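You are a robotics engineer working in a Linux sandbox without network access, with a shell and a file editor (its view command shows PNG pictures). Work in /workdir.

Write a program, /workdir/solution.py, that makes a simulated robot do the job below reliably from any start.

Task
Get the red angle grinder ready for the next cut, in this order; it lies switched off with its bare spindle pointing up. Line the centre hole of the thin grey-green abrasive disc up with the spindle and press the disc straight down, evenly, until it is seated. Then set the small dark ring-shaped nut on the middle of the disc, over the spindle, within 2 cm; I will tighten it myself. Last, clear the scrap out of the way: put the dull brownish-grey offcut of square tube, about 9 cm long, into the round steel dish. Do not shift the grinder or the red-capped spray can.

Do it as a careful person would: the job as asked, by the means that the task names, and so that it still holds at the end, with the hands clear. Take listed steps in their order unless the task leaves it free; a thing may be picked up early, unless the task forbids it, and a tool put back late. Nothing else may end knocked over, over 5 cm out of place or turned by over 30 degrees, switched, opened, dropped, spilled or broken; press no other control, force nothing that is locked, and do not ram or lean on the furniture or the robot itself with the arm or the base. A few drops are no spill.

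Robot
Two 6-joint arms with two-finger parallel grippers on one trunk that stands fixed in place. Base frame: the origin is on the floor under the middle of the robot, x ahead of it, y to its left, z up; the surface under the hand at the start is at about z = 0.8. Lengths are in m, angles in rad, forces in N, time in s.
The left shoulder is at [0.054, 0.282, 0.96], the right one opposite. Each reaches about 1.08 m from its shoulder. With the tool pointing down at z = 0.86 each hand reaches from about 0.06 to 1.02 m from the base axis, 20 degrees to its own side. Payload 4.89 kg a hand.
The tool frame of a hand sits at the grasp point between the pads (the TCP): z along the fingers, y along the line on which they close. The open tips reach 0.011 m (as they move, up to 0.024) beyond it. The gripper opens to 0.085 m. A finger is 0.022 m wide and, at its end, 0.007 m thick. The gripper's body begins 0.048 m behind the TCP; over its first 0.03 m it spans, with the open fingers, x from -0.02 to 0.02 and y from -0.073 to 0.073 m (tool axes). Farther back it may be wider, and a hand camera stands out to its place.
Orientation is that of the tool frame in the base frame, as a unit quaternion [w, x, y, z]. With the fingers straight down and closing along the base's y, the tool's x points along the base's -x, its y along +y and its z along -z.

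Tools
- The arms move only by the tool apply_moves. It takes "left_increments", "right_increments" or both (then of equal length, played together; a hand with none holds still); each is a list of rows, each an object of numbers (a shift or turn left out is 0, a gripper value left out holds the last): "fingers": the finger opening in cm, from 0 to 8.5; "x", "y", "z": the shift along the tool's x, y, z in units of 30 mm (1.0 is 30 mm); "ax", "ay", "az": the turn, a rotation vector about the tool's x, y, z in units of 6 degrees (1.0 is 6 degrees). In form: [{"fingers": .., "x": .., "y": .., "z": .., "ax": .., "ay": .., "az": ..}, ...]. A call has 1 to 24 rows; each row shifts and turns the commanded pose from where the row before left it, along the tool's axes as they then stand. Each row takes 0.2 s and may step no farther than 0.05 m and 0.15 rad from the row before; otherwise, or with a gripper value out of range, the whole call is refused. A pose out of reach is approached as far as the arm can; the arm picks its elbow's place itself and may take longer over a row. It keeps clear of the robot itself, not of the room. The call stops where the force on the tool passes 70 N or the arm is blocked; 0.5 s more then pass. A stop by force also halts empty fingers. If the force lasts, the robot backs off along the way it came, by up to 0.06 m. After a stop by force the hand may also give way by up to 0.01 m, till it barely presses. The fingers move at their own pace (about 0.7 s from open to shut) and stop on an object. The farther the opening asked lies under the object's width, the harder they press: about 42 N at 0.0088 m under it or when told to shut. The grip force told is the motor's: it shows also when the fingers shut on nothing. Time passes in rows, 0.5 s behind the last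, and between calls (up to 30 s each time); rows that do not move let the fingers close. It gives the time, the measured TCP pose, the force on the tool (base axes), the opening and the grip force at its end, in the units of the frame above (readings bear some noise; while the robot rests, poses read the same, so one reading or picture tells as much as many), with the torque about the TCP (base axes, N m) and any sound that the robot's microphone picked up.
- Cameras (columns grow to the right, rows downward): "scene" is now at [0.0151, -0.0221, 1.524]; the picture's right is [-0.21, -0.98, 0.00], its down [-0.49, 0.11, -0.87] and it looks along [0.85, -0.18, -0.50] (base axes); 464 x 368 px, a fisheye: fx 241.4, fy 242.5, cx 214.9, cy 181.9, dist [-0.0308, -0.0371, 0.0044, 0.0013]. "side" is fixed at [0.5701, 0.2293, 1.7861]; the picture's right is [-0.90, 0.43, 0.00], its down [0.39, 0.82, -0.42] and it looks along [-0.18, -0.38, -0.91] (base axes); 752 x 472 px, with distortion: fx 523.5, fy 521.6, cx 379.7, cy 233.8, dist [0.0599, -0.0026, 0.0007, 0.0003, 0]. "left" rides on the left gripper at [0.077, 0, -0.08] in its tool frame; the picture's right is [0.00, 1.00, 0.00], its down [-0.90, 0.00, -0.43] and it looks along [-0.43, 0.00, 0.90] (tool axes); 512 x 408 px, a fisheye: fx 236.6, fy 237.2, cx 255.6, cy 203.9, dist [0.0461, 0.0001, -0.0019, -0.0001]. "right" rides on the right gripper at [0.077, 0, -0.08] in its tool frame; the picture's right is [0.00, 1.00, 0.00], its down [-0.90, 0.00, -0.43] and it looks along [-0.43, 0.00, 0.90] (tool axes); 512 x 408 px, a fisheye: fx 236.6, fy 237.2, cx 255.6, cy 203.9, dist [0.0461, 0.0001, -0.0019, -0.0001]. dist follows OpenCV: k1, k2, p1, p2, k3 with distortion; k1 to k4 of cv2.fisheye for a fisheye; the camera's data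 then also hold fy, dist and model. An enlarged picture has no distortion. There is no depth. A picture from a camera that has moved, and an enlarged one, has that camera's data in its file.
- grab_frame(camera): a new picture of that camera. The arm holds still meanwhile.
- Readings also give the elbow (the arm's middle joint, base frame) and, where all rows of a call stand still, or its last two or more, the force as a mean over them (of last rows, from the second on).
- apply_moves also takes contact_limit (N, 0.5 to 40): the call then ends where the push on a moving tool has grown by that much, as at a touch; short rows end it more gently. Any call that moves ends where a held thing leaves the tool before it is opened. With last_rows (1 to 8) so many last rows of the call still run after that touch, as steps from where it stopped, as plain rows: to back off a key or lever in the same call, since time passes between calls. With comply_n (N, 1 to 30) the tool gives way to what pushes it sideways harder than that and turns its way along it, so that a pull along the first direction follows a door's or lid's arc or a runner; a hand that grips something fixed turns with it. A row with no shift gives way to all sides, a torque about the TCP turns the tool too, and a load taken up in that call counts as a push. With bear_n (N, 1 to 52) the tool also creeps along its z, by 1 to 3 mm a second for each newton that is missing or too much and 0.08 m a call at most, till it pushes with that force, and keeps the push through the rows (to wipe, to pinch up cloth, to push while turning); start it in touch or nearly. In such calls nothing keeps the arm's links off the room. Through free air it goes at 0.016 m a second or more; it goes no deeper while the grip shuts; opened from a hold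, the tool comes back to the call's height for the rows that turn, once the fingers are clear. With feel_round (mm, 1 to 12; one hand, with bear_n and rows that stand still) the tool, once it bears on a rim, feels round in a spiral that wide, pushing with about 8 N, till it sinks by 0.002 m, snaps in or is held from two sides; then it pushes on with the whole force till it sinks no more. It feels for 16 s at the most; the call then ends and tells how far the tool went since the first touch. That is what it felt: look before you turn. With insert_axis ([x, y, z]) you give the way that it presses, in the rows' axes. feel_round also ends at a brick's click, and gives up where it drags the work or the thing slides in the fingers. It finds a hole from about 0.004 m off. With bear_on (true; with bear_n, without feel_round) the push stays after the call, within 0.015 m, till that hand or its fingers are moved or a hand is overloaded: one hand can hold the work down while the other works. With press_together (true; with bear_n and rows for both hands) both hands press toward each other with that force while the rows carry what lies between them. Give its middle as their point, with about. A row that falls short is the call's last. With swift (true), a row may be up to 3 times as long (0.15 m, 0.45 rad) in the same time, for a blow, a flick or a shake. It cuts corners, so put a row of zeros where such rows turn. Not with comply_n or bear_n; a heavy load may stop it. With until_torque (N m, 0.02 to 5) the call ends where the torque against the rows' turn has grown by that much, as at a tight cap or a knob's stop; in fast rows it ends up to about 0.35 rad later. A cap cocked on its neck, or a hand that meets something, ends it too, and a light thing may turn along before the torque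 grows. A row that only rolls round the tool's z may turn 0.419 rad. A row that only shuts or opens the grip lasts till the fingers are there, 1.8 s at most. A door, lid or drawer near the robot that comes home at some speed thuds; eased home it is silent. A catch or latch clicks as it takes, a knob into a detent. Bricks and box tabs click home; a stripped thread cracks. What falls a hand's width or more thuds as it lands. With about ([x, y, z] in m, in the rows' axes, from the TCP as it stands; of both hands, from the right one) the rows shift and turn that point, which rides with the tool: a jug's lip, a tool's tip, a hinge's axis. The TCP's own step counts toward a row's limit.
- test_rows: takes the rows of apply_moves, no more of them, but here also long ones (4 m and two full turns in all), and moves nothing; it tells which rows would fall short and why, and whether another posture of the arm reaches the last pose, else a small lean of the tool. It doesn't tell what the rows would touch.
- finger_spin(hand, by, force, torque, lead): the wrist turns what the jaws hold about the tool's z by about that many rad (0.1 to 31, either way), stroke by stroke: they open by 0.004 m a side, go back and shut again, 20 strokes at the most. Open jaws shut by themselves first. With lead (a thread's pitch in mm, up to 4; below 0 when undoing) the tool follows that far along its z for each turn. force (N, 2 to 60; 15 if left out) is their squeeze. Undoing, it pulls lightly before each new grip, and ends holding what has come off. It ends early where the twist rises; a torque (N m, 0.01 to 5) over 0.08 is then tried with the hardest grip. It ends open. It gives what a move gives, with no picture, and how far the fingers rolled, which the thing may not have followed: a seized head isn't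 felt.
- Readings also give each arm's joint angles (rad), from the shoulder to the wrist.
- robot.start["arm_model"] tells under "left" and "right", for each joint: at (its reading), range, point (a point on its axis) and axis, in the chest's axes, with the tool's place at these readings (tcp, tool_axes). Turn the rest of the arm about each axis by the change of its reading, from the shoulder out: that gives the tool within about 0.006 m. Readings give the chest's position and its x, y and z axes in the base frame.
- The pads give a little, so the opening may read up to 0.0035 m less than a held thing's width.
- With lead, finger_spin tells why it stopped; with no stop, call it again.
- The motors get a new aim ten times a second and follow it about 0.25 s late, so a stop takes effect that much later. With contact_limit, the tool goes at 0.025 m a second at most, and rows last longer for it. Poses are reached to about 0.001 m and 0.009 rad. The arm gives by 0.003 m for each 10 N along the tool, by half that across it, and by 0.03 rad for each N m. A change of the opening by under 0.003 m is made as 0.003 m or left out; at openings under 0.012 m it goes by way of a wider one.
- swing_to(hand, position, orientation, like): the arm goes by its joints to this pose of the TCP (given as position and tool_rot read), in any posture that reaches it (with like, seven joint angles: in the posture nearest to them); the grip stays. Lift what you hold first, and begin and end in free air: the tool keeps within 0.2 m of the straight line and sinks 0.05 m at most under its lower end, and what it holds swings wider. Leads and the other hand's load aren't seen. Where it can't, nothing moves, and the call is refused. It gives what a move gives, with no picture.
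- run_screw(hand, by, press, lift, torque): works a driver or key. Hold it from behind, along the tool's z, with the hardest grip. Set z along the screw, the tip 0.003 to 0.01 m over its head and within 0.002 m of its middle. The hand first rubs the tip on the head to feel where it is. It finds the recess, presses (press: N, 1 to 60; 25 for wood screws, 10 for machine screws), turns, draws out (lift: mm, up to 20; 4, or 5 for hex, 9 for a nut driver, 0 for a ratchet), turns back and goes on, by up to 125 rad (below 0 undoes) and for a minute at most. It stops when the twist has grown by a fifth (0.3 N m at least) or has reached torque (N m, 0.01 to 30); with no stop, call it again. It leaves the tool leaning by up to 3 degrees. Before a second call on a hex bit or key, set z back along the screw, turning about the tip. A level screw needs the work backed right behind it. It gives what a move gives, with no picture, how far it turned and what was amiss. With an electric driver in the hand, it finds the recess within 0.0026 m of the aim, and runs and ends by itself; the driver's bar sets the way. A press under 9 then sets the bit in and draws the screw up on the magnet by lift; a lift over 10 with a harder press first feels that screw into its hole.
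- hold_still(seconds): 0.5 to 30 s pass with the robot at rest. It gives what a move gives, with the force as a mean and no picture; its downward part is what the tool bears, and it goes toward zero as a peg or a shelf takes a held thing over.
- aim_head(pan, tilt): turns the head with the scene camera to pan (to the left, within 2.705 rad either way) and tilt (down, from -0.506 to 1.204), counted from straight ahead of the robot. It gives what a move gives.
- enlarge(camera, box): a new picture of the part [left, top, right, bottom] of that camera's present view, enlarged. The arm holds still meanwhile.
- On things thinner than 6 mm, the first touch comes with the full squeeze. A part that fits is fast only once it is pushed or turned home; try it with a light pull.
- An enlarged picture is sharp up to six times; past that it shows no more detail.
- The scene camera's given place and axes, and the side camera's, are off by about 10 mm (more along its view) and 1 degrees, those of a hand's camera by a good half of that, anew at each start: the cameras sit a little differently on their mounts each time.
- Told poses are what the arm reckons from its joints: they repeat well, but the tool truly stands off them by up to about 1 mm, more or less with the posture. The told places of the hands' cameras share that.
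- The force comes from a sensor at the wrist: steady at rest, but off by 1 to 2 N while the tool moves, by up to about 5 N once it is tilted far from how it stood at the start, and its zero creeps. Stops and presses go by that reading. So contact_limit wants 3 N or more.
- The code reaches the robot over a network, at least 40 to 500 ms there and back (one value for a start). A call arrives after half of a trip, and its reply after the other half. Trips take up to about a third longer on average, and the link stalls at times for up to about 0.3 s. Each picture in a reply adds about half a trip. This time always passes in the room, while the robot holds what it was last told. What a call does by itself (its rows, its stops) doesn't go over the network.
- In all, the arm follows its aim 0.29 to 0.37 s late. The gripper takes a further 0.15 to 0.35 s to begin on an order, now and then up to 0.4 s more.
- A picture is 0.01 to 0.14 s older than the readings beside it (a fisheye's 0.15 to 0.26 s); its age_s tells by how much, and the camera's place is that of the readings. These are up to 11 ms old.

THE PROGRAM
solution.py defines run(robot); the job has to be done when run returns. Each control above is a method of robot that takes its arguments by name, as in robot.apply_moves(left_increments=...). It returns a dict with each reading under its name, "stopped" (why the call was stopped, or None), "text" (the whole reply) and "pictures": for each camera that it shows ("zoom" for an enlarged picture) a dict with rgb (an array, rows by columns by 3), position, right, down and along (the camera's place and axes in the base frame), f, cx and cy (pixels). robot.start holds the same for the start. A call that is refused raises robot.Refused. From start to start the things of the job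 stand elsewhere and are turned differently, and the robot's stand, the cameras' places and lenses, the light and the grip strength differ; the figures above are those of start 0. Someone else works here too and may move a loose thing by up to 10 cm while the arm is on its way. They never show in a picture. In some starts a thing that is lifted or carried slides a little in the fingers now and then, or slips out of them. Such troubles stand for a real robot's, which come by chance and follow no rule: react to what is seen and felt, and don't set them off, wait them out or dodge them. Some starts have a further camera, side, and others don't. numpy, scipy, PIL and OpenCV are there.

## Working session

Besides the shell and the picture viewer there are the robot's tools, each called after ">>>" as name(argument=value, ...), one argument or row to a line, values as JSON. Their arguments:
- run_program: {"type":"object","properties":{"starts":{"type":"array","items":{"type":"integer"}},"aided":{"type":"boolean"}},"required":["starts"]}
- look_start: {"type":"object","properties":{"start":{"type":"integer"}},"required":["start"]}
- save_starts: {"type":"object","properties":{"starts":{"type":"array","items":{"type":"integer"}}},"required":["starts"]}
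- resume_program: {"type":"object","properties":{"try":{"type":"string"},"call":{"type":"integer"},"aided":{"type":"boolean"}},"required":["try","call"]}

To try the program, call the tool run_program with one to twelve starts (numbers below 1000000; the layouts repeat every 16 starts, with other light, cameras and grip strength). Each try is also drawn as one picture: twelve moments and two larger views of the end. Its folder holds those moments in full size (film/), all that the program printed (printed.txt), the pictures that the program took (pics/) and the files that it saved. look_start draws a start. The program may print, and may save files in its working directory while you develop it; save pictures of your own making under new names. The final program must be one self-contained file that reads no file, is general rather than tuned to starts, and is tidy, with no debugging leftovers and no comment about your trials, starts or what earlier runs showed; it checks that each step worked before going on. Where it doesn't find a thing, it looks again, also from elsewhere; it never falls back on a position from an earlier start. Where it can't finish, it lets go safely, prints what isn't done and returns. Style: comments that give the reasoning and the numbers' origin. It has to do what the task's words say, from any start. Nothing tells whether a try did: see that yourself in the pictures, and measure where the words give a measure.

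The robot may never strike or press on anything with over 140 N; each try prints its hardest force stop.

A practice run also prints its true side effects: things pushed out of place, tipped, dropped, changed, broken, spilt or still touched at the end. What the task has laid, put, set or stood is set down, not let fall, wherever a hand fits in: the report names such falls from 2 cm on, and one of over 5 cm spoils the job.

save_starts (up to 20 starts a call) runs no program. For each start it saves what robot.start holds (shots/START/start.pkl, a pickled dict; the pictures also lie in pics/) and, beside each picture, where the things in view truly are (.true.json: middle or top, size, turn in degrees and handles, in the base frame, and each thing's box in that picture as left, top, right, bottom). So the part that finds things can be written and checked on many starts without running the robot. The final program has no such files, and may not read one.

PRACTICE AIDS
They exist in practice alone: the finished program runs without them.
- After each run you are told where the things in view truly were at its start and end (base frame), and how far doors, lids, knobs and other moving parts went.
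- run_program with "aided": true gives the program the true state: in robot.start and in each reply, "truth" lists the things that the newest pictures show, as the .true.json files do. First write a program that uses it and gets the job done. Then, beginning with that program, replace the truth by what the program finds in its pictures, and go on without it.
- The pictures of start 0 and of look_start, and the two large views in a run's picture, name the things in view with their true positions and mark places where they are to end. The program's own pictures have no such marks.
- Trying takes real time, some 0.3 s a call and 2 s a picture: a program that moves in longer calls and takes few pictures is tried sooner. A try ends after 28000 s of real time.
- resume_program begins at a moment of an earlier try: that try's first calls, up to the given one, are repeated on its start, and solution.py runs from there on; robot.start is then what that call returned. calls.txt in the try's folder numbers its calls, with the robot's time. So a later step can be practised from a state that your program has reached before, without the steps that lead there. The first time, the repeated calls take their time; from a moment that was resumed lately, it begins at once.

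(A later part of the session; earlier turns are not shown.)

```bash
cd /workdir; cat src/f_task.py
```

```text
RIGHT_SHOULDER = np.array([0.054, -0.282, 0.96])
# With the wrist flipped upward like this, a level right hand can work 8 cm over the bench.
WRIST_UP = [0.2, 0.3, 0.0, 2.0, 0.7, -1.0, 1.57]
DIP = np.radians(3)   # lifts the level hand's wrist by 15 mm, over the dish's rim
PINCH = DISC_RADIUS + TIPS - 0.0125   # 12.5 mm of disc between the pads, 5 mm short of the can
ROLL = np.radians(21)   # a row of pure roll may turn 0.419 rad
WOUND_UP = 2.69   # from this angle, 14 such rows fit into the wrist's range of 3.05 either way


class Job:
    def __init__(self, robot):
        self.link = Link(robot)
        self.left, self.right = self.hands = Hand(self.link, "left"), Hand(self.link, "right")
        self.bench = 0.8
        self.high = self.bench + 0.3      # from this height on, a hand passes over everything
        self.columns = np.zeros((0, 4))   # what must not be touched: x, y, top, radius
        self.seen = {}                    # the position and angle at which each thing was seen last
        self.overview, self.views = [], []
        self.spindle = self.flange = None
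        self.hub = None                   # the middle of the disc's top, once it is on the spindle
        self.nut_taken = False

    # Looking

    def survey(self):
        views = {hand: [] for hand in self.hands}
        # Two overviews, then looks turned about each axis, which the calibration needs.
        for x, height, lean in ((0.68, 0.45, [0, 0, 0]), (0.44, 0.42, [0, 0, 0]), (0.52, 0.32, [0, 0, 1.3]),
                                (0.52, 0.32, [0, 0.35, 0]), (0.52, 0.32, [0, 0, -1.3]),
                                (0.52, 0.32, [0.35, 0, 0]), (0.52, 0.32, [-0.35, 0, 0])):
            self.link.play({hand: hand.rows([([x, 0.19 * hand.side, self.bench + height], turn(lean) @ DOWN)]) + STILL
                            for hand in self.hands})
            for hand in self.hands:
                views[hand].append(hand.look())
        heights = {}
        for hand in self.hands:
            hand.mount, heights[hand] = calibrate(views[hand], np.array([0.5, 0.19 * hand.side, self.bench]))
        self.bench = np.mean(list(heights.values()))
        for hand in self.hands:
            hand.lower_sight(heights[hand] - self.bench)
            for view in views[hand]:
                view.remount(hand.mount)

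        self.overview = [views[hand][k] for k in range(4) for hand in self.hands]
        for thing in (DISC, Grinder, NUT, OFFCUT, DISH):
            # The disc lies so high that only the overviews show it whole.
            found = thing.find(self.overview[:4] if thing is DISC else self.overview,
                               np.array([0.55, 0.0, self.bench]), 0.4)
            if found:
                self.seen[thing] = found
        disc, _ = self.seen.get(DISC) or self.seek(self.right, DISC)
        self.spindle, to_body = self.seen.get(Grinder) or self.seek(self.left, Grinder)
        self.high = max(disc[2], self.spindle[2]) + 0.085   # a level hand reaches 0.073 down
        body = [self.spindle + far * flat(to_body) - 0.018 * UP for far in np.arange(0, 0.26, 0.025)]
        self.columns = np.array([[*disc, CAN_RADIUS], [*self.spindle, 0.005],
                                 [*(self.spindle - SPINDLE_OVER_DISC * UP), DISC_RADIUS]]
                                + [[*place, 0.035] for place in body])

    def seek(self, hand, thing):
        """Looks for a thing where it was seen last, then from all over the hand's side of the bench."""
        spots = [[x, y * hand.side] for y in (0.0, 0.28) for x in (0.42, 0.66)]
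        self.rise(hand)
        for spot in ([self.seen[thing][0]] if thing in self.seen else []) + spots:
            centre, self.views = at_height(spot, self.bench), []
            for ahead, aside in ((0.03, 0.06), (0.12, 0.0), (0.03, -0.06)):
                eye = centre + [ahead, aside, 0.42 if thing is DISC else 0.3]
                hand.play(hand.rows([(eye, DOWN)]) + STILL)
                self.views.append(hand.look())
            found = thing.find(self.views, centre, 0.22)
            if found:
                self.seen[thing] = found
                return found
        raise Trouble(f"the {thing.name} is nowhere to be seen")

    def close_views(self, radius):
        """The spindle from both sides, which gives heights, and last from straight above."""
        views = []
        for aside in (0.07, -0.07, 0.0):
            self.travel(self.left, self.spindle + [EYE, aside, 0.09], 0)
            views.append(self.left.look(self.spindle - 0.005 * UP, radius))
        return views

    # Moving

    def rise(self, hand):
        if hand.position[2] < self.high - 0.005:
            hand.move(at_height(hand.position, self.high))

    def travel(self, hand, target, yaw, step=0.04):
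        """Takes a downward hand to `target`: low, or over the can where that is in the way."""
        low = max(target[2], hand.position[2])
        for z in (low, max(low, self.high)):
            way = list(zip(np.linspace(at_height(hand.position, z), at_height(target, z), 9),
                           map(down, np.linspace(hand.yaw, yaw, 9))))
            if not any(crowding(*pose, hand.reading("opening"), self.columns) for pose in way):
                break
        hand.follow(way[::4] + [(target, down(yaw))], step)

    def park(self, hand):
        self.rise(hand)
        place = np.array([0.52, 0.3 * hand.side, self.high + 0.03])
        if hand.points_down:
            self.travel(hand, place, 0)
        else:
            hand.move(place, level(np.radians(35)))

    def set_right_wrist(self, downward):
        """The right hand changes its posture high up, as it strays by up to 0.2 m on the way."""
        right = self.right
        if right.points_down != downward:
            right.move([0.55, -0.28, self.high + 0.135])
            if downward:
                right.swing(right.position, DOWN, self.link.robot.start["right_joint angles"])
            else:
                right.swing(right.position, level(np.radians(35)), WRIST_UP)

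    def heading_to(self, point):
        """The heading at which the level right hand has most room at the rim of a disc at `point`.
        From 40 degrees beyond the bearing from the shoulder on, the wrist nears its singular posture."""
        bearing = np.arctan2(*(point - RIGHT_SHOULDER)[1::-1])
        columns = clutter(self.overview, at_height(point, self.bench), 0.36)
        columns = columns[np.linalg.norm(columns[:, :2] - point[:2], axis=1) > 0.07]

        def cost(beyond):
            axes = level(bearing + beyond, DIP)
            return crowding(point - PINCH * axes[:, 2], axes, 0.016, columns) + 3 * abs(beyond - np.radians(25))
        return bearing + min(np.radians(np.arange(10, 41, 5)), key=cost)

    def pick(self, hand, thing, position, angle, yaws, offset=np.zeros(3)):
        """Takes a thing whose top is at `position` and whose middle lies `offset` from that.
        It is looked at again and again on the way down, since someone may move it."""
        floor, opening = position[2] - thing.heights[0], thing.width + 0.014
        columns = clutter(self.views, at_height(position, self.bench), 0.12)
        local = (columns[:, :2] - (position + offset)[:2]) @ turn(angle * UP)[:2, :2]
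        own = (np.abs(local) < np.array([thing.length, thing.width]) / 2 + 0.007).all(1)
        columns = np.r_[columns[~own], self.columns]
        low = at_height(position + offset, floor + TIPS)
        yaw = min(yaws, key=lambda yaw: crowding(low, down(yaw), opening, columns) + 0.1 * abs(yaw))

        def look_again():
            return pinpoint([hand.look(position, 0.6 * thing.length)], thing.name, thing.outline, position, angle)

        hand.fingers(opening)
        self.travel(hand, low + 0.1 * UP, yaw)
        for above in (0.02, 0.008):
            position, angle = look_again()
            hand.move(position + offset + (TIPS + above) * UP, down(yaw), 0.02)
        on_bench = abs(floor - self.bench) < 0.005
        if hand.lower(floor + TIPS - (0.008 if on_bench else 0)):
            error = floor - hand.tips
            if abs(error) > 0.004:
                fingers = [at_height(hand.position + side * opening / 2 * hand.axes[:, 1], hand.tips) for side in (-1, 1)]
                self.columns = np.r_[self.columns, [[*finger, 0.005] for finger in fingers]]
                raise Setback(f"the fingers met something beside the {thing.name}")
            # The fingers feel the bench's height better than the cameras see it, and put these right.
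            self.bench, floor, position = self.bench - error, floor - error, position - error * UP
            for each in self.hands:
                each.lower_sight(error)
        hand.move(at_height(hand.position, floor + TIPS + 0.001), down(yaw))
        position, angle = look_again()
        hand.grip(thing.name, thing.width, position)

    # The disc

    @property
    def seated(self):
        """The disc snaps onto the flange, and pops when it comes off again."""
        return re.findall("snap|pop", " ".join(self.link.sounds))[-1:] == ["snap"]

    def take_disc(self):
        left, right = self.hands
        disc, _ = self.seen.get(DISC) or self.seek(left, DISC)
        del self.seen[DISC]   # a further attempt has to look for it anew
        self.travel(left, disc + [0.06, 0.17, 0.17], 0)
        axes = level(self.heading_to(disc))
        self.set_right_wrist(downward=False)
        right.fingers(0.02)
        waiting = disc - (PINCH + 0.04) * axes[:, 2]
        right.follow([(at_height(waiting, self.high), axes), (waiting, axes)])
        disc, _ = pinpoint([left.look(disc, 0.07)], "disc", DISC.outline, disc, loose=0.001)
        right.move(disc - PINCH * axes[:, 2], axes, 0.01)
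        right.grip("disc", DISC_THICK, disc + DISC_THICK / 2 * UP)
        right.move(at_height(right.position, self.high), axes, 0.015)

    def put_disc_on_spindle(self):
        left, right = self.hands
        axes = level(self.heading_to(self.flange), DIP)
        aside = self.spindle + [EYE, 0.18, 0.1]
        self.travel(left, aside, 0)
        hover = self.spindle + 0.015 * UP - PINCH * axes[:, 2]
        right.follow([(at_height(hover, self.high), axes), (hover, axes)], 0.02)
        left.move(self.spindle + [EYE, 0, 0.1], DOWN)   # its camera looks straight through the hole
        right.held, _ = pinpoint([left.look(right.held, 0.075)], "disc", DISC.outline, right.held, within=0.02, loose=0.002)
        # The hole has 3 mm of play on the spindle, but only 1 mm on the boss at its foot.
        for height, play in ((right.held[2], 0.0012), (self.flange[2] + 0.007, 0.0006)):
            if right.lower(right.position[2] + height - right.held[2]):
                raise Setback("the disc has caught on the spindle")
            for _ in range(4):
                right.held, _ = pinpoint([left.look(right.held, 0.02)], "disc", HUB, right.held)
                if apart(right.held, self.flange) < play:
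                    break
                right.settle(right.position + at_height(self.flange - right.held, 0), axes, 0.8 * play)
        right.lower(right.position[2] + self.flange[2] + DISC_THICK / 2 - right.held[2])
        right.fingers(0.016)
        self.hub = self.flange + DISC_THICK * UP
        right.move(right.position - 0.025 * axes[:, 2], axes, 0.005)
        left.move(aside, DOWN)
        self.park(right)

    def press_disc(self, opening, force, slide=np.zeros(3)):
        """Two fingertips, one each side of the spindle, press the disc down evenly."""
        left = self.left
        left.fingers(opening)
        above = self.hub + (TIPS + 0.007) * UP
        self.travel(left, above + 0.03 * UP, 0)
        left.move(above, DOWN, 0.01)
        left.settle(above, DOWN, 0.001)
        if not left.lower(above[2] - 0.013, 4):
            raise Setback("the fingers do not feel the disc")
        self.hub = at_height(self.hub, left.tips)
        left.play([{}] * 3, bear_n=force)
        if not self.seated and np.linalg.norm(slide) > 0.0004:
            # A disc that rides on the boss is slid to the middle, and 1 mm on, under a light push.
            beyond = left.position + slide * (1 + 0.001 / np.linalg.norm(slide))
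            left.play(left.rows([(beyond, left.axes)], 0.0005) + [{}] * 3, bear_n=6)
        left.move(above + 0.03 * UP, DOWN, 0.01)

    def fit_disc(self):
        if self.hub is None:
            if not self.right.load:
                views = self.close_views(0.02)
                self.spindle, _ = pinpoint(views, "spindle", SPINDLE.outline, self.spindle, loose=0.004)
                self.flange = fit(views[-1:], FLANGE, self.spindle - (SPINDLE_OVER_DISC + DISC_THICK) * UP, span=0.0015)[0]
                self.take_disc()
            self.put_disc_on_spindle()
        # The push starts light, as from about 20 N on it could shift the grinder.
        for force in (8, 10, 13, 16):
            self.travel(self.left, self.spindle + [EYE, 0, 0.09], 0)
            view = self.left.look(self.hub, 0.02)
            self.hub, _ = pinpoint([view], "disc", HUB, self.hub)
            top, _ = pinpoint([view], "spindle", SPINDLE.outline, self.spindle)
            self.press_disc(0.02, force, at_height(top - self.hub, 0))
            if self.seated:
                return
        raise Trouble("the disc does not snap onto its seat")

    # The nut

    def nut_on_disc(self):
        """Where the nut's top is, if it lies on the disc or sits on the spindle."""
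        views = self.close_views(0.06)
        heights = self.hub[2] + NUT_THICK + np.arange(0, 0.012, 0.002)
        score, nut, _ = search(views, rings(NUT.width / 2), self.hub, 0.04, 0.0008, heights)[0]
        return fit(views, NUT.outline, nut, 0, 0.002, 0.003)[0] if score > 0.25 else None

    def brake(self):
        """The spindle would turn along with the nut, so a fingertip bears lightly on the disc's rim."""
        right = self.right
        axes = level(self.heading_to(self.hub), DIP)
        right.fingers(0)
        rest = self.hub + 0.012 * UP - 0.066 * axes[:, 2]
        right.follow([(at_height(rest, self.high), axes), (rest + 0.015 * UP, axes)])
        right.move(rest + 0.005 * UP, axes)
        right.play(STILL)
        free = right.reading("contact_force")[2]
        if not right.lower(rest[2] - 0.006):
            raise Setback("the right hand does not feel the disc")
        right.play([{}] * 5, bear_n=float(max(free + 2.5, 1)), bear_on=True, insert_axis=(right.axes.T @ -UP).tolist())

    def put_nut_on_spindle(self):
        """Gives where the nut's top then is."""
        left = self.left
        yaw = np.radians(140)
        axes = down(yaw)
        hover = self.hub + (SPINDLE_OVER_DISC + TIPS + 0.02) * UP
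        self.travel(left, hover + 0.13 * flat(yaw), yaw, 0.03)
        self.brake()
        views = []
        for away in (EYE, 0.02):
            left.move(hover + away * flat(yaw), axes, 0.02)
            views.append(left.look(self.hub, 0.02))
        self.hub = at_height(pinpoint(views, "disc", HUB, self.hub, loose=0.002)[0], self.hub[2])
        resting = self.hub + (SPINDLE_OVER_DISC + NUT_THICK) * UP   # the nut's top when it sits on the spindle's
        left.move(left.position + resting + 0.004 * UP - left.held, axes, 0.01)
        # The bore takes the spindle only from within about 0.7 mm; the depth reached tells.
        for ahead, aside in ((0, 0), (0, 0), (0.0007, 0), (-0.0007, 0), (0, 0.0007), (0, -0.0007), (0, 0)):
            left.move(at_height(left.position, left.position[2] + resting[2] + 0.003 - left.held[2]), axes)
            nut, _ = pinpoint([left.look(left.held, 0.022)], "nut", NUT.outline, left.held, loose=0.002)
            # The height felt at the bench holds, unless the nut has slid in the fingers.
            left.held = nut if abs(nut[2] - left.held[2]) > 0.0012 else at_height(nut, left.held[2])
            left.settle(left.position + resting + 0.003 * UP + axes @ [ahead, aside, 0] - left.held, axes, 0.0003)
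            left.lower(left.position[2] - 0.007)
            if left.held[2] < resting[2] - LEAD_IN / 2:
                break
        return left.held

    def run_nut_down(self, nut):
        """The thread holds the nut 9 mm off the disc. It is spun down till it just lies on it, and left loose."""
        left = self.left
        stroke = [{"az": ROLL / np.radians(6), "z": PITCH * ROLL / (2 * np.pi) / 0.03}] * 14
        heights, stopped = [], False
        while len(heights) < 4 or heights[-4] - heights[-1] > 0.001:
            left.fingers(0.04)
            # Looks from opposite sides give the nut's place on the wrist's true axis.
            views = [left.look(nut, 0.022)]
            left.roll(np.pi * np.sign(-left.wrist))
            views.append(left.look(nut, 0.022))
            nut, _ = pinpoint(views, "nut", NUT.outline, nut, loose=0.003)
            heights.append(nut[2])
            if stopped and nut[2] - self.hub[2] < NUT_THICK + 0.0015:
                return
            left.roll(WOUND_UP - left.wrist)
            left.settle(nut + (TIPS - 0.0058) * UP, down(left.yaw), 0.0005)
            left.grip("nut", NUT.width, nut)
            left.load = None   # it is fast on the spindle, and must never be lifted
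            # The free thread takes 0.03 N m, so twice that more is the touch of the disc.
            stopped = left.play(stroke, until_torque=0.06)
        raise Setback("the nut does not go down the thread")

    def fit_nut(self):
        left = self.left
        nut = self.nut_on_disc() if self.nut_taken and not left.load else None
        if nut is not None and apart(nut, self.hub) < 0.004:
            self.travel(left, self.spindle + [0, 0.13, 0.06], 0)
            self.brake()
            self.travel(left, nut + (TIPS + 0.02) * UP, np.radians(140))
            left.fingers(0.04)
            left.move(nut + (TIPS - 0.004) * UP, step=0.01)
        else:
            if not left.load:
                nut = self.seek(left, NUT)[0] if nut is None else nut
                self.pick(left, NUT, nut, 0, np.radians(np.arange(-90, 136, 15)))
                self.nut_taken = True
            nut = self.put_nut_on_spindle()
        self.run_nut_down(nut)
        self.withdraw()
        if not self.seated:
            self.press_disc(0.04, 10)
        nut = self.nut_on_disc()
        if nut is None or apart(nut, self.hub) > 0.004 or nut[2] - self.hub[2] > NUT_THICK + 0.002 or not self.seated:
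            raise Setback("the nut does not lie on the seated disc")
        self.park(left)

    # The offcut

    def offcut_offset(self, position, angle):
        """The offcut's middle lies 1 cm from that of its top, toward the mitred end."""
        def warmth(way):
            beyond = at_height(position, self.bench) + np.linspace(0.044, 0.054, 8)[None, :, None] * way
            return np.ma.median(against_bench(self.views, beyond, at_height(position, self.bench))[..., 1])
        return 0.0105 * min(flat(angle), -flat(angle), key=warmth)

    def clear_offcut(self):
        right = self.right
        self.set_right_wrist(downward=True)
        dish, _ = self.seek(right, DISH)
        if not right.load:
            position, angle = self.seek(right, OFFCUT)
            yaws = [yaw for yaw in angle + np.pi * np.arange(-2, 3) if abs(yaw) < 2.3]
            self.pick(right, OFFCUT, position, angle, yaws, self.offcut_offset(position, angle))
        yaw = right.yaw
        self.travel(right, dish + (TIPS + 0.025) * UP, yaw, 0.03)
        dish, _ = pinpoint([right.look(dish, 0.1)], "dish", DISH.outline, dish)
        right.move(dish + (TIPS + 0.008) * UP, down(yaw), 0.01)
        if right.lower(self.bench + TIPS + 0.018, step=0.004) or not right.lower(self.bench + TIPS - 0.004):
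            raise Setback("the offcut does not come to rest on the dish's floor")
        top = right.held
        right.fingers(OFFCUT.width + 0.012)
        right.move(right.position + 0.1 * UP, step=0.02)
        view = right.look(dish, 0.1)
        pinpoint([view], "dish", DISH.outline, dish)
        pinpoint([view], "offcut", OFFCUT.outline, top, yaw, within=0.02)
        self.park(right)

    # Setbacks

    def withdraw(self):
        """Takes both hands up and away; the left one first, as it may stand over the right one."""
        left, right = self.hands
        for hand in self.hands:
            if not hand.load and hand.points_down and hand.position[2] < self.high - 0.005:
                hand.fingers(max(hand.reading("opening"), 0.04))
        self.park(left)
        if not right.points_down and not right.load and right.position[2] < self.high - 0.005:
            right.move(right.position + 0.002 * UP - 0.03 * right.axes[:, 2], step=0.005)
        self.park(right)

    def persist(self, step):
        for _ in range(5):
            try:
                return step()
            except Setback as setback:
                print(f"Trying again: {setback}.")
                self.withdraw()
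        raise Trouble("it went wrong time after time")


def run(robot):
    job = Job(robot)
    for step in (job.survey, job.fit_disc, job.fit_nut, job.clear_offcut):
        job.persist(step)
```

```bash
cd /workdir; cat src/b_vision.py src/c_cal.py src/d_things.py
```

```text
def rings(*radii):
    """An outline of circles about one centre: points and their normals, as complex numbers."""
    normals = np.exp(2j * np.pi * np.arange(72) / 72)
    return np.concatenate([r * normals for r in radii]), np.tile(normals, len(radii))


def rectangle(length, width):
    along, across = np.linspace(-0.45, 0.45, 36) * length, np.linspace(-0.35, 0.35, 12) * width
    points = np.r_[along + 0.5j * width, 0.5 * length + 1j * across]
    normals = np.r_[np.full(36, 1j), np.ones(12)]
    return np.r_[points, -points], np.r_[normals, -normals]


def in_plane(z):
    return np.stack([z.real, z.imag, 0 * z.real], -1)


def tones(colours):
    """Brightness, warmth (red over blue) and greenness, as logarithms, so that
    exposure and colour cast only add a constant."""
    red, green, blue = np.moveaxis(np.log(np.maximum(colours, 0) + 8), -1, 0)
    return np.stack([(red + green + blue) / 3, red - blue, green - (red + blue) / 2], -1)


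# Shadows change the brightness alone, so a change of hue says more about an outline.
EDGE_WEIGHTS = np.array([1.0, 1.5, 1.5], np.float32)


def edge_field(views, grid):
    """Per grid point, the direction of the edge there (as a doubled angle, so
    that dark-to-light equals light-to-dark) times its clearness from 0 to 1.
    It is a mean over the views: only edges at the grid's height coincide."""
    total, count = 0, 0
    for view in views:
        colours, seen = view.sample(grid.points)
        if seen.sum() < 100:
            continue
        smooth = cv2.GaussianBlur(tones(colours) * EDGE_WEIGHTS, (0, 0), 1.0)
        rows, columns = np.gradient(smooth, axis=(0, 1))
        energy = (rows ** 2 + columns ** 2).sum(-1)
        field = ((rows + 1j * columns) ** 2).sum(-1) / (energy + 6 * np.median(energy[seen]) + 1e-7)
        total, count = total + field * seen, count + seen
    return total / (count + 0.3) + np.zeros(grid.points.shape[:2])


def search(views, outline, centre, half, step, heights, angles=(0.0,)):
    """The places (score, position, angle) where a level outline fits best, best first."""
    points, normals = outline
    reach = int(np.abs(points).max() / step) + 2
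    best = None
    for z in heights:
        grid = Grid(at_height(centre, z), half + reach * step, step)
        field = edge_field(views, grid)
        for angle in angles:
            cells = np.round(points * np.exp(1j * angle) / step) + reach * (1 + 1j)
            kernel = np.zeros((2 * reach + 1,) * 2, complex)
            np.add.at(kernel, (cells.real.astype(int), cells.imag.astype(int)),
                      (normals * np.exp(1j * angle)) ** 2 / len(points))
            score = sum(cv2.filter2D(np.float32(part(field)), -1, np.float32(part(kernel)))
                        for part in (np.real, np.imag))[reach:-reach, reach:-reach]
            now = np.stack([score, 0 * score + z, 0 * score + angle])
            best = now if best is None else np.where(score > best[0], now, best)
    peaks = np.argwhere(best[0] >= cv2.dilate(best[0], np.ones((reach | 1,) * 2)))
    peaks = sorted(peaks, key=lambda cell: -best[0][tuple(cell)])[:30]
    return [(best[0, r, c], at_height(grid.at(r + reach, c + reach), best[1, r, c]), best[2, r, c])
            for r, c in peaks]


def fit(views, outline, position, angle=0.0, span=0.004, loose=0.0):
    """Fits a level outline to the edges within `span` of it. `loose` is how far
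    its height may be off. Gives position, angle and the share of it that was seen."""
    points, normals = outline
    start = np.r_[position, angle]
    pose, prior = start.copy(), np.array([1.0, 1.0, loose + 1e-6, 0.3])

    def placed(pose):
        spin = np.exp(1j * pose[3])
        return pose[:3] + in_plane(points * spin), in_plane(normals * spin)

    for reach in (span, span / 2, span / 3):
        where, out = placed(pose)
        offsets = np.linspace(-1.3, 1.3, 41) * reach
        edges = []
        for view in views:
            # Three neighbouring lines across the edge, to even out the grain.
            colours, seen = zip(*(view.sample(where[:, None] + offsets[:, None] * out[:, None]
                                              + side * reach * np.cross(UP, out)[:, None])
                                  for side in (-0.2, 0, 0.2)))
            smooth = cv2.GaussianBlur(tones(np.mean(colours, 0)) * EDGE_WEIGHTS, (13, 1), 2.0)
            slope = np.linalg.norm(np.gradient(smooth, axis=1), axis=-1)
            peak = (slope * np.exp(-0.5 * (offsets / reach) ** 2))[:, 2:-2].argmax(1) + 2
            index = np.arange(len(peak))
            for _ in range(2):
                peak += (slope[index, peak + 1] > slope[index, peak]) & (peak < 38)
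                peak -= (slope[index, peak - 1] > slope[index, peak]) & (peak > 2)
            before, top, after = (slope[index, peak + k] for k in (-1, 0, 1))
            good = seen[1].all(1) & (top >= before) & (top > after)
            shift = offsets[peak] + (offsets[1] - offsets[0]) * 0.5 * (before - after) / (before - 2 * top + after - 1e-9)
            edges += [(i, view.place, where[i] + shift[i] * out[i] - view.place) for i in index[good]]
        if len(edges) < 12:
            return pose[:3], pose[3], 0.0
        index, places, rays = map(np.array, zip(*edges))

        def misses(pose):
            where, out = placed(pose)
            hits = places + rays * ((pose[2] - places[:, 2]) / rays[:, 2])[:, None]
            return ((hits - where[index]) * out[index]).sum(1)

        pose = least_squares(lambda p: np.r_[misses(p) / (0.15 * reach), 0.5 * (p - start) / prior],
                             pose, loss="cauchy", x_scale=[0.001, 0.001, 0.001, 0.02]).x
    return pose[:3], pose[3], (np.abs(misses(pose)) < span / 8).sum() / (len(points) * len(views))


def against_bench(views, points, bench):
    """Per view, the tones at a 2-d array of points less the bench's own (the
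    median of what the view shows round `bench`); nan where they are out of view."""
    around, result = Grid(bench, 0.25, 0.01).points, []
    for view in views:
        colours, seen = view.sample(around)
        usual = np.median(tones(colours[seen]), 0) if seen.any() else np.nan
        colours, seen = view.sample(points)
        result.append(np.where(seen[..., None], tones(colours) - usual, np.nan))
    return np.ma.masked_invalid(result)


def texture(view, grid):
    """The view's picture of the grid's plane with the shading taken out, and its usable part."""
    colours, seen = view.sample(grid.points)
    grey = tones(colours)[..., 0]
    grey = cv2.GaussianBlur(grey, (0, 0), 1.0) - cv2.GaussianBlur(grey, (0, 0), 6)
    grey /= np.sqrt(cv2.GaussianBlur(grey * grey, (0, 0), 8) + 1e-4)
    return np.uint8(np.clip(128 + 45 * grey, 0, 255)), cv2.erode(np.uint8(seen), np.ones((21, 21)))


def tracks(views, centre):
    """Spots on the bench that three or more views show: per spot and view, where
    its ray meets the plane through `centre` (nan where it is not seen)."""
    grid = Grid(centre, 0.33, 0.0015)
    textures, patch, found = [texture(view, grid) for view in views], (21, 21), []
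    for first, mask in textures:
        spots = cv2.goodFeaturesToTrack(first, 150, 0.05, 14, mask=mask, blockSize=9)
        if spots is None:
            continue
        places = np.full((len(spots), len(views), 3), np.nan)
        for k, (second, usable) in enumerate(textures):
            there, forth, _ = cv2.calcOpticalFlowPyrLK(first, second, spots, None, winSize=patch, maxLevel=2)
            home, back, _ = cv2.calcOpticalFlowPyrLK(second, first, there, None, winSize=patch, maxLevel=2)
            columns, rows = np.clip(np.round(there[:, 0]).astype(int), 0, len(first) - 1).T
            returned = np.linalg.norm(home - spots, axis=-1)[:, 0] < 0.5
            for i in np.flatnonzero(forth[:, 0] & back[:, 0] & usable[rows, columns] & returned):
                patches = (cv2.getRectSubPix(image, patch, tuple(map(float, at[i, 0])))
                           for image, at in ((first, spots), (second, there)))
                if cv2.matchTemplate(*patches, cv2.TM_CCOEFF_NORMED)[0, 0] > 0.6:
                    places[i, k] = grid.at(there[i, 0, 1], there[i, 0, 0])
        found.append(places[np.isfinite(places[..., 0]).sum(1) >= 3])
    return np.concatenate(found)


def calibrate(views, centre):
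    """Finds how one hand's camera truly sits (it is told only to about 6 mm and
    0.01 rad): the mount at which the rays to each spot meet. Gives the mount
    and the height of the bench, the level that most spots share."""
    mount = np.zeros(6)
    for _ in range(2):
        places = tracks(views, centre)
        if len(places) < 40:
            raise Trouble("the bench shows too little to calibrate a hand's camera")
        shown = np.isfinite(places[..., 0])
        rays = np.stack([(np.nan_to_num(places[:, k]) - view.place) @ view.axes for k, view in enumerate(views)], 1)
        rays /= np.linalg.norm(rays, axis=-1, keepdims=True)

        def meet(mount):
            for view in views:
                view.remount(mount)
            aims = np.stack([rays[:, k] @ view.axes.T for k, view in enumerate(views)], 1)
            eyes = np.array([view.place for view in views])
            across = (np.eye(3) - aims[..., None] * aims[..., None, :]) * shown[..., None, None]
            spots = np.linalg.solve(across.sum(1), np.einsum("nkij,kj->ni", across, eyes)[..., None])[..., 0]
            to = spots[:, None] - eyes
            return spots, np.cross(to / np.linalg.norm(to, axis=-1, keepdims=True), aims) * shown[..., None]

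        # False matches are weighed down by degrees, to a miss of a quarter pixel (0.001 rad).
        weights = np.ones(len(places))
        for allowed in (0.008, 0.004, 0.002, 0.001, 0.001):
            mount = least_squares(lambda m: np.r_[(meet(m)[1] * weights[:, None, None])[shown].ravel() / 0.001,
                                                  m[:3] / 0.006, m[3:] / 0.01],
                                  mount, x_scale=0.001, max_nfev=3).x
            spots, misses = meet(mount)
            weights = 1 / (1 + (misses ** 2).sum((1, 2)) / (2 * shown.sum(1) - 3) / allowed ** 2)
        heights = spots[weights > 0.5, 2]
        alike = np.abs(heights[:, None] - heights) < 0.002
        centre = at_height(centre, np.median(heights[alike[alike.sum(1).argmax()]]))
    return mount, centre[2]


class Thing:
    """How a thing looks from above: the outline of its top, the heights over the
    bench at which that may lie, and the tones of `face` against the rusty bench."""

    def __init__(self, name, outline, heights, step, face, tone, angles=(0.0,), size=(0.0, 0.0)):
        self.name, self.outline, self.heights, self.step = name, outline, np.array(heights), step
        self.face, self.tone, self.angles = face[0], np.array(tone), angles
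        self.length, self.width = size

    def find(self, views, centre, half):
        """Its position and angle within `half` of `centre` (a point of the bench), or None."""
        places = search(views, self.outline, centre, half, self.step, centre[2] + self.heights, self.angles)
        for score, position, angle in places:
            face = position + in_plane(self.face * np.exp(1j * angle))[None]
            tone = np.ma.median(against_bench(views, face, centre).reshape(-1, 3), 0).filled(np.inf)
            # Brightness depends on gloss and shade, so it gets far more room than hue.
            if score > 0.33 and (np.abs(tone - self.tone) < [0.45, 0.12, 0.05]).all():
                return fit(views, self.outline, position, angle, 2.5 * self.step, np.ptp(self.heights) / 4)[:2]
        return None


def pinpoint(views, name, outline, position, angle=0.0, within=0.008, loose=0.0):
    """Where close views show an outline that is expected `within` some mm of `position`."""
    score, position, angle = search(views, outline, position, within, 0.0006, [position[2]], [angle])[0]
    if score < 0.22:
        raise Setback(f"the {name} is not where it was")
    return fit(views, outline, position, angle, 0.002, loose)[:2]


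# Sizes as the hand cameras measure them; the disc's are printed on it (102 x 16).
DISC_RADIUS, DISC_THICK = 0.051, 0.0024
NUT_THICK, PITCH = 0.0075, 0.0015   # an M10 thread
SPINDLE_OVER_DISC, LEAD_IN = 0.0107, 0.0016   # a loose nut sinks onto the spindle by the lead-in
DISH_RADIUS, DISH_HEIGHT = 0.075, 0.042
CAN_RADIUS = 0.033

DISC = Thing("disc", rings(DISC_RADIUS), np.arange(0, 0.26, 0.006), 0.003, rings(0.045), (0.09, -0.40, 0.09))
HUB = rings(0.008, 0.0125)     # the hole and the metal ring round it
FLANGE = rings(0.0148)         # the face that the disc lies on
SPINDLE = Thing("spindle", rings(0.005), np.arange(0.07, 0.11, 0.005), 0.0015, rings(0.002), (0.55, -0.28, 0.05))
NUT = Thing("nut", rings(0.016, 0.0053), [NUT_THICK], 0.0015, rings(0.011), (-0.08, -0.29, 0.06),
            size=(0.032, 0.032))
# One end is mitred, so the offcut's top is shorter than its 9 cm.
OFFCUT = Thing("offcut", rectangle(0.07, 0.021), [0.02], 0.0015, rectangle(0.04, 0.01),
               (0.19, -0.20, 0.02), np.radians(np.arange(0, 180, 6)), size=(0.092, 0.022))
DISH = Thing("dish", rings(DISH_RADIUS - 0.001), [DISH_HEIGHT], 0.002, rings(0.04), (0.25, -0.22, 0.04))


class Grinder:
    """The grinder's spindle is too small to be told from all else on the bench,
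    so it is sought only beyond the two ends of the long red body."""
    name = "grinder's spindle"

    @staticmethod
    def find(views, centre, half):
        grid = Grid(centre + 0.05 * UP, half, 0.004)
        tone = np.ma.median(against_bench(views, grid.points, centre), 0).filled(0)
        count, labels = cv2.connectedComponents(np.uint8((tone[..., 1] > 0.25) & (tone[..., 2] < -0.2)))
        for body in sorted((grid.points[labels == k] for k in range(1, count)), key=len, reverse=True)[:2]:
            middle = body.mean(0)
            axis = np.linalg.svd(body - middle, full_matrices=False)[2][0]
            along = (body - middle) @ axis
            if np.ptp(along) < 0.1:
                continue
            for end in (along.max() + 0.06, along.min() - 0.06):
                found = SPINDLE.find(views, at_height(middle + end * axis, centre[2]), 0.045)
                if found:
                    to_body = middle - found[0]
                    return found[0], np.arctan2(to_body[1], to_body[0])
        return None


def clutter(views, centre, half):
    """Columns (x, y, top, radius) where nearly all views show something other than
    the bench. Their heights are unknown; 4 cm covers the tubes and hand tools."""
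    grid = Grid(centre + 0.01 * UP, half, 0.005)
    odd = (np.abs(against_bench(views, grid.points, centre)[..., 1]) > 0.17).mean(0).filled(0) > 0.7
    return np.array([[x, y, centre[2] + 0.04, 0.003] for x, y, _ in grid.points[odd]]).reshape(-1, 4)


def crowding(position, axes, opening, columns):
    """How badly a hand at this pose crowds the columns: 0 with 15 mm of room all round."""
    pad = opening / 2 + 0.003
    balls = np.array([[0, side * y, z, radius] for side in (-1, 1) for y, z, radius in
                      ((pad, 0.014, 0.011), (pad, -0.008, 0.012), (0.04, -0.035, 0.02), (0.053, -0.065, 0.021))]
                     + [[0.082, 0, -0.10, 0.026], [-0.045, 0, -0.105, 0.03]]   # the camera, and a box opposite
                     + [[0, 0, z, 0.042] for z in np.arange(-0.10, -0.3, -0.03)])
    centres = position + balls[:, :3] @ axes.T
    aside = np.linalg.norm(centres[:, None, :2] - columns[:, :2], axis=-1) - columns[:, 3]
    above = centres[:, None, 2] - columns[:, 2]
    room = np.hypot(np.maximum(aside, 0), np.maximum(above, 0)) - balls[:, 3:]
    return (np.maximum(1 - room / 0.015, 0) ** 2 * (columns[:, 3] / 0.003) ** 2).sum()
```

```bash
cd /workdir; cat dev/debug.py dev/lg.sh; wc runs/018_start1/log.txt; ls runs/018_start1 | head -20
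```

```text
# ---- development logging ----
import sys as _sys, pickle as _pickle, traceback as _tb, time as _time
np.set_printoptions(precision=4, suppress=True, linewidth=250)
_LOG = open('log.txt', 'w'); _N = [0]; _TRUTH = {}; _CALL = [0]
def _who():
    f = _sys._getframe(2); names = []
    while f:
        if f.f_code.co_name == 'run': break
        if isinstance(f.f_locals.get('self'), Job): names.append('%s:%d' % (f.f_code.co_name, f.f_lineno))
        f = f.f_back
    return names[0] if names else ''
def _note(*a): print(*a, file=_LOG, flush=True)
_do = Link.do
def _do2(self, control, **k):
    r = _do(self, control, **k); s = self.state; _CALL[0] += 1
    hands = [h for h in ('left', 'right') if h + '_increments' in k or k.get('hand') == h]
    opts = {a: b for a, b in k.items() if not a.endswith('increments') and a not in ('position', 'orientation', 'like', 'hand')}
    heard = [l for l in s['text'].splitlines() if l.startswith('heard')]
    for h in hands[:1] if len(hands) == 1 else []:
        _note('#%d %.1f %s %s n%d' % (_CALL[0], s['t'], _who(), h[0].upper(), len(k.get(h + '_increments', []))), s[h + '_position'], 'F', s[h + '_contact_force'], 'op', s[h + '_opening'], 'J56', s[h + '_joint angles'][5:], opts or '', (r or '')[:90], heard or '', *(['RF', s['right_contact_force'][2], s['right_position'][2]] if 'until_torque' in k else []))
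    return r
Link.do = _do2
class _Spy:
    def __init__(self, robot): self._r = robot
    def __getattr__(self, n):
        f = getattr(self._r, n)
        if n not in ('grab_frame', 'enlarge'): return f
        def g(**k):
            r = f(**k); _CALL[0] += 1
            for t in r.get('truth', []): _TRUTH[t['name']] = t
            return r
        return g
_look = Hand.look
def _look2(self, point=None, radius=None):
    v = _look(self, point, radius); v.n = _N[0]; _N[0] += 1
    _pickle.dump({'picture': v.picture, 'mount': self.mount, 'truth': dict(_TRUTH), 'who': _who(), 'tool': (self.position, self.axes), 'point': point}, open('v%03d.pkl' % v.n, 'wb'))
    
    return v
Hand.look = _look2
_NAMES = {'disc': 'spare abrasive disc', 'nut': 'knurled flange nut', 'spindle': 'grinder spindle', 'offcut': 'dull tube offcut', 'dish': 'steel parts dish'}
def _true(name):
    t = _TRUTH.get(_NAMES.get(name))
    return '' if not t else 'TRUE %s %s' % (t['centre'], t.get('tilt', t.get('axis')))
_LAST = {}
_search = search
def search(*a, **k):
    r = _search(*a, **k); _LAST['scores'] = np.round([x[0] for x in r[:3]], 2); return r
_fit = fit
def fit(*a, **k):
    r = _fit(*a, **k); _LAST['share'] = round(r[2], 2); return r
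_pinpoint = pinpoint
def pinpoint(views, name, outline, position, *a, **k):
    r = None
    try:
        r = _pinpoint(views, name, outline, position, *a, **k); return r
    finally:
        _note('  PIN', _who(), name, [v.n for v in views], 'guess', position, '->', r and r[0], r and round(np.degrees(r[1])), _LAST.get('scores', [0])[:1], _LAST.get('share'), _true(name))
_find = Thing.find
def _find2(self, views, centre, half):
    r = _find(self, views, centre, half)
    _note('  FIND', self.name, [v.n for v in views], '->', r and r[0], r and round(np.degrees(r[1])), _LAST.get('scores'), _LAST.get('share'), _true(self.name)); return r
Thing.find = _find2
_nod = Job.nut_on_disc
def _nod2(self):
    r = _nod(self); _note('  NOD', r, 'hub', self.hub, _LAST.get('scores'), _true('nut')); return r
Job.nut_on_disc = _nod2
_calibrate = calibrate
def calibrate(*a):
    r = _calibrate(*a); _note('  CAL', r); return r
_run = run
def run(robot):
    try:
        _run(_Spy(robot))
    except Exception:
        _note(_tb.format_exc()); print(_tb.format_exc()[-600:])
#!/bin/sh
# lg.sh RUN FROM_PATTERN TO_PATTERN
sed -n "/$2/,/${3:-NEVER}/p" /workdir/runs/$1*/log.txt | sed -e 's/stopped in row \([0-9]*\) ([a-z]* hand): /STOP\1 /' -e 's/the force on the tool changed by as much as was asked; the/touch/' -e 's/ J56 \[[^]]*\]//' -e 's/, / /g' -e 's/  */ /g' -e "s/{'contact_limit': \(.\)}/cl\1/" -e 's/guess \[[^]]*\] //'| cut -c1-170
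  368  6970 43835 runs/018_start1/log.txt
calls.txt
film
film.png
log.txt
pics
printed.txt
solution.py
v000.pkl
v001.pkl
v002.pkl
v003.pkl
v004.pkl
v005.pkl
v006.pkl
v007.pkl
v008.pkl
v009.pkl
v010.pkl
v011.pkl
v012.pkl
```

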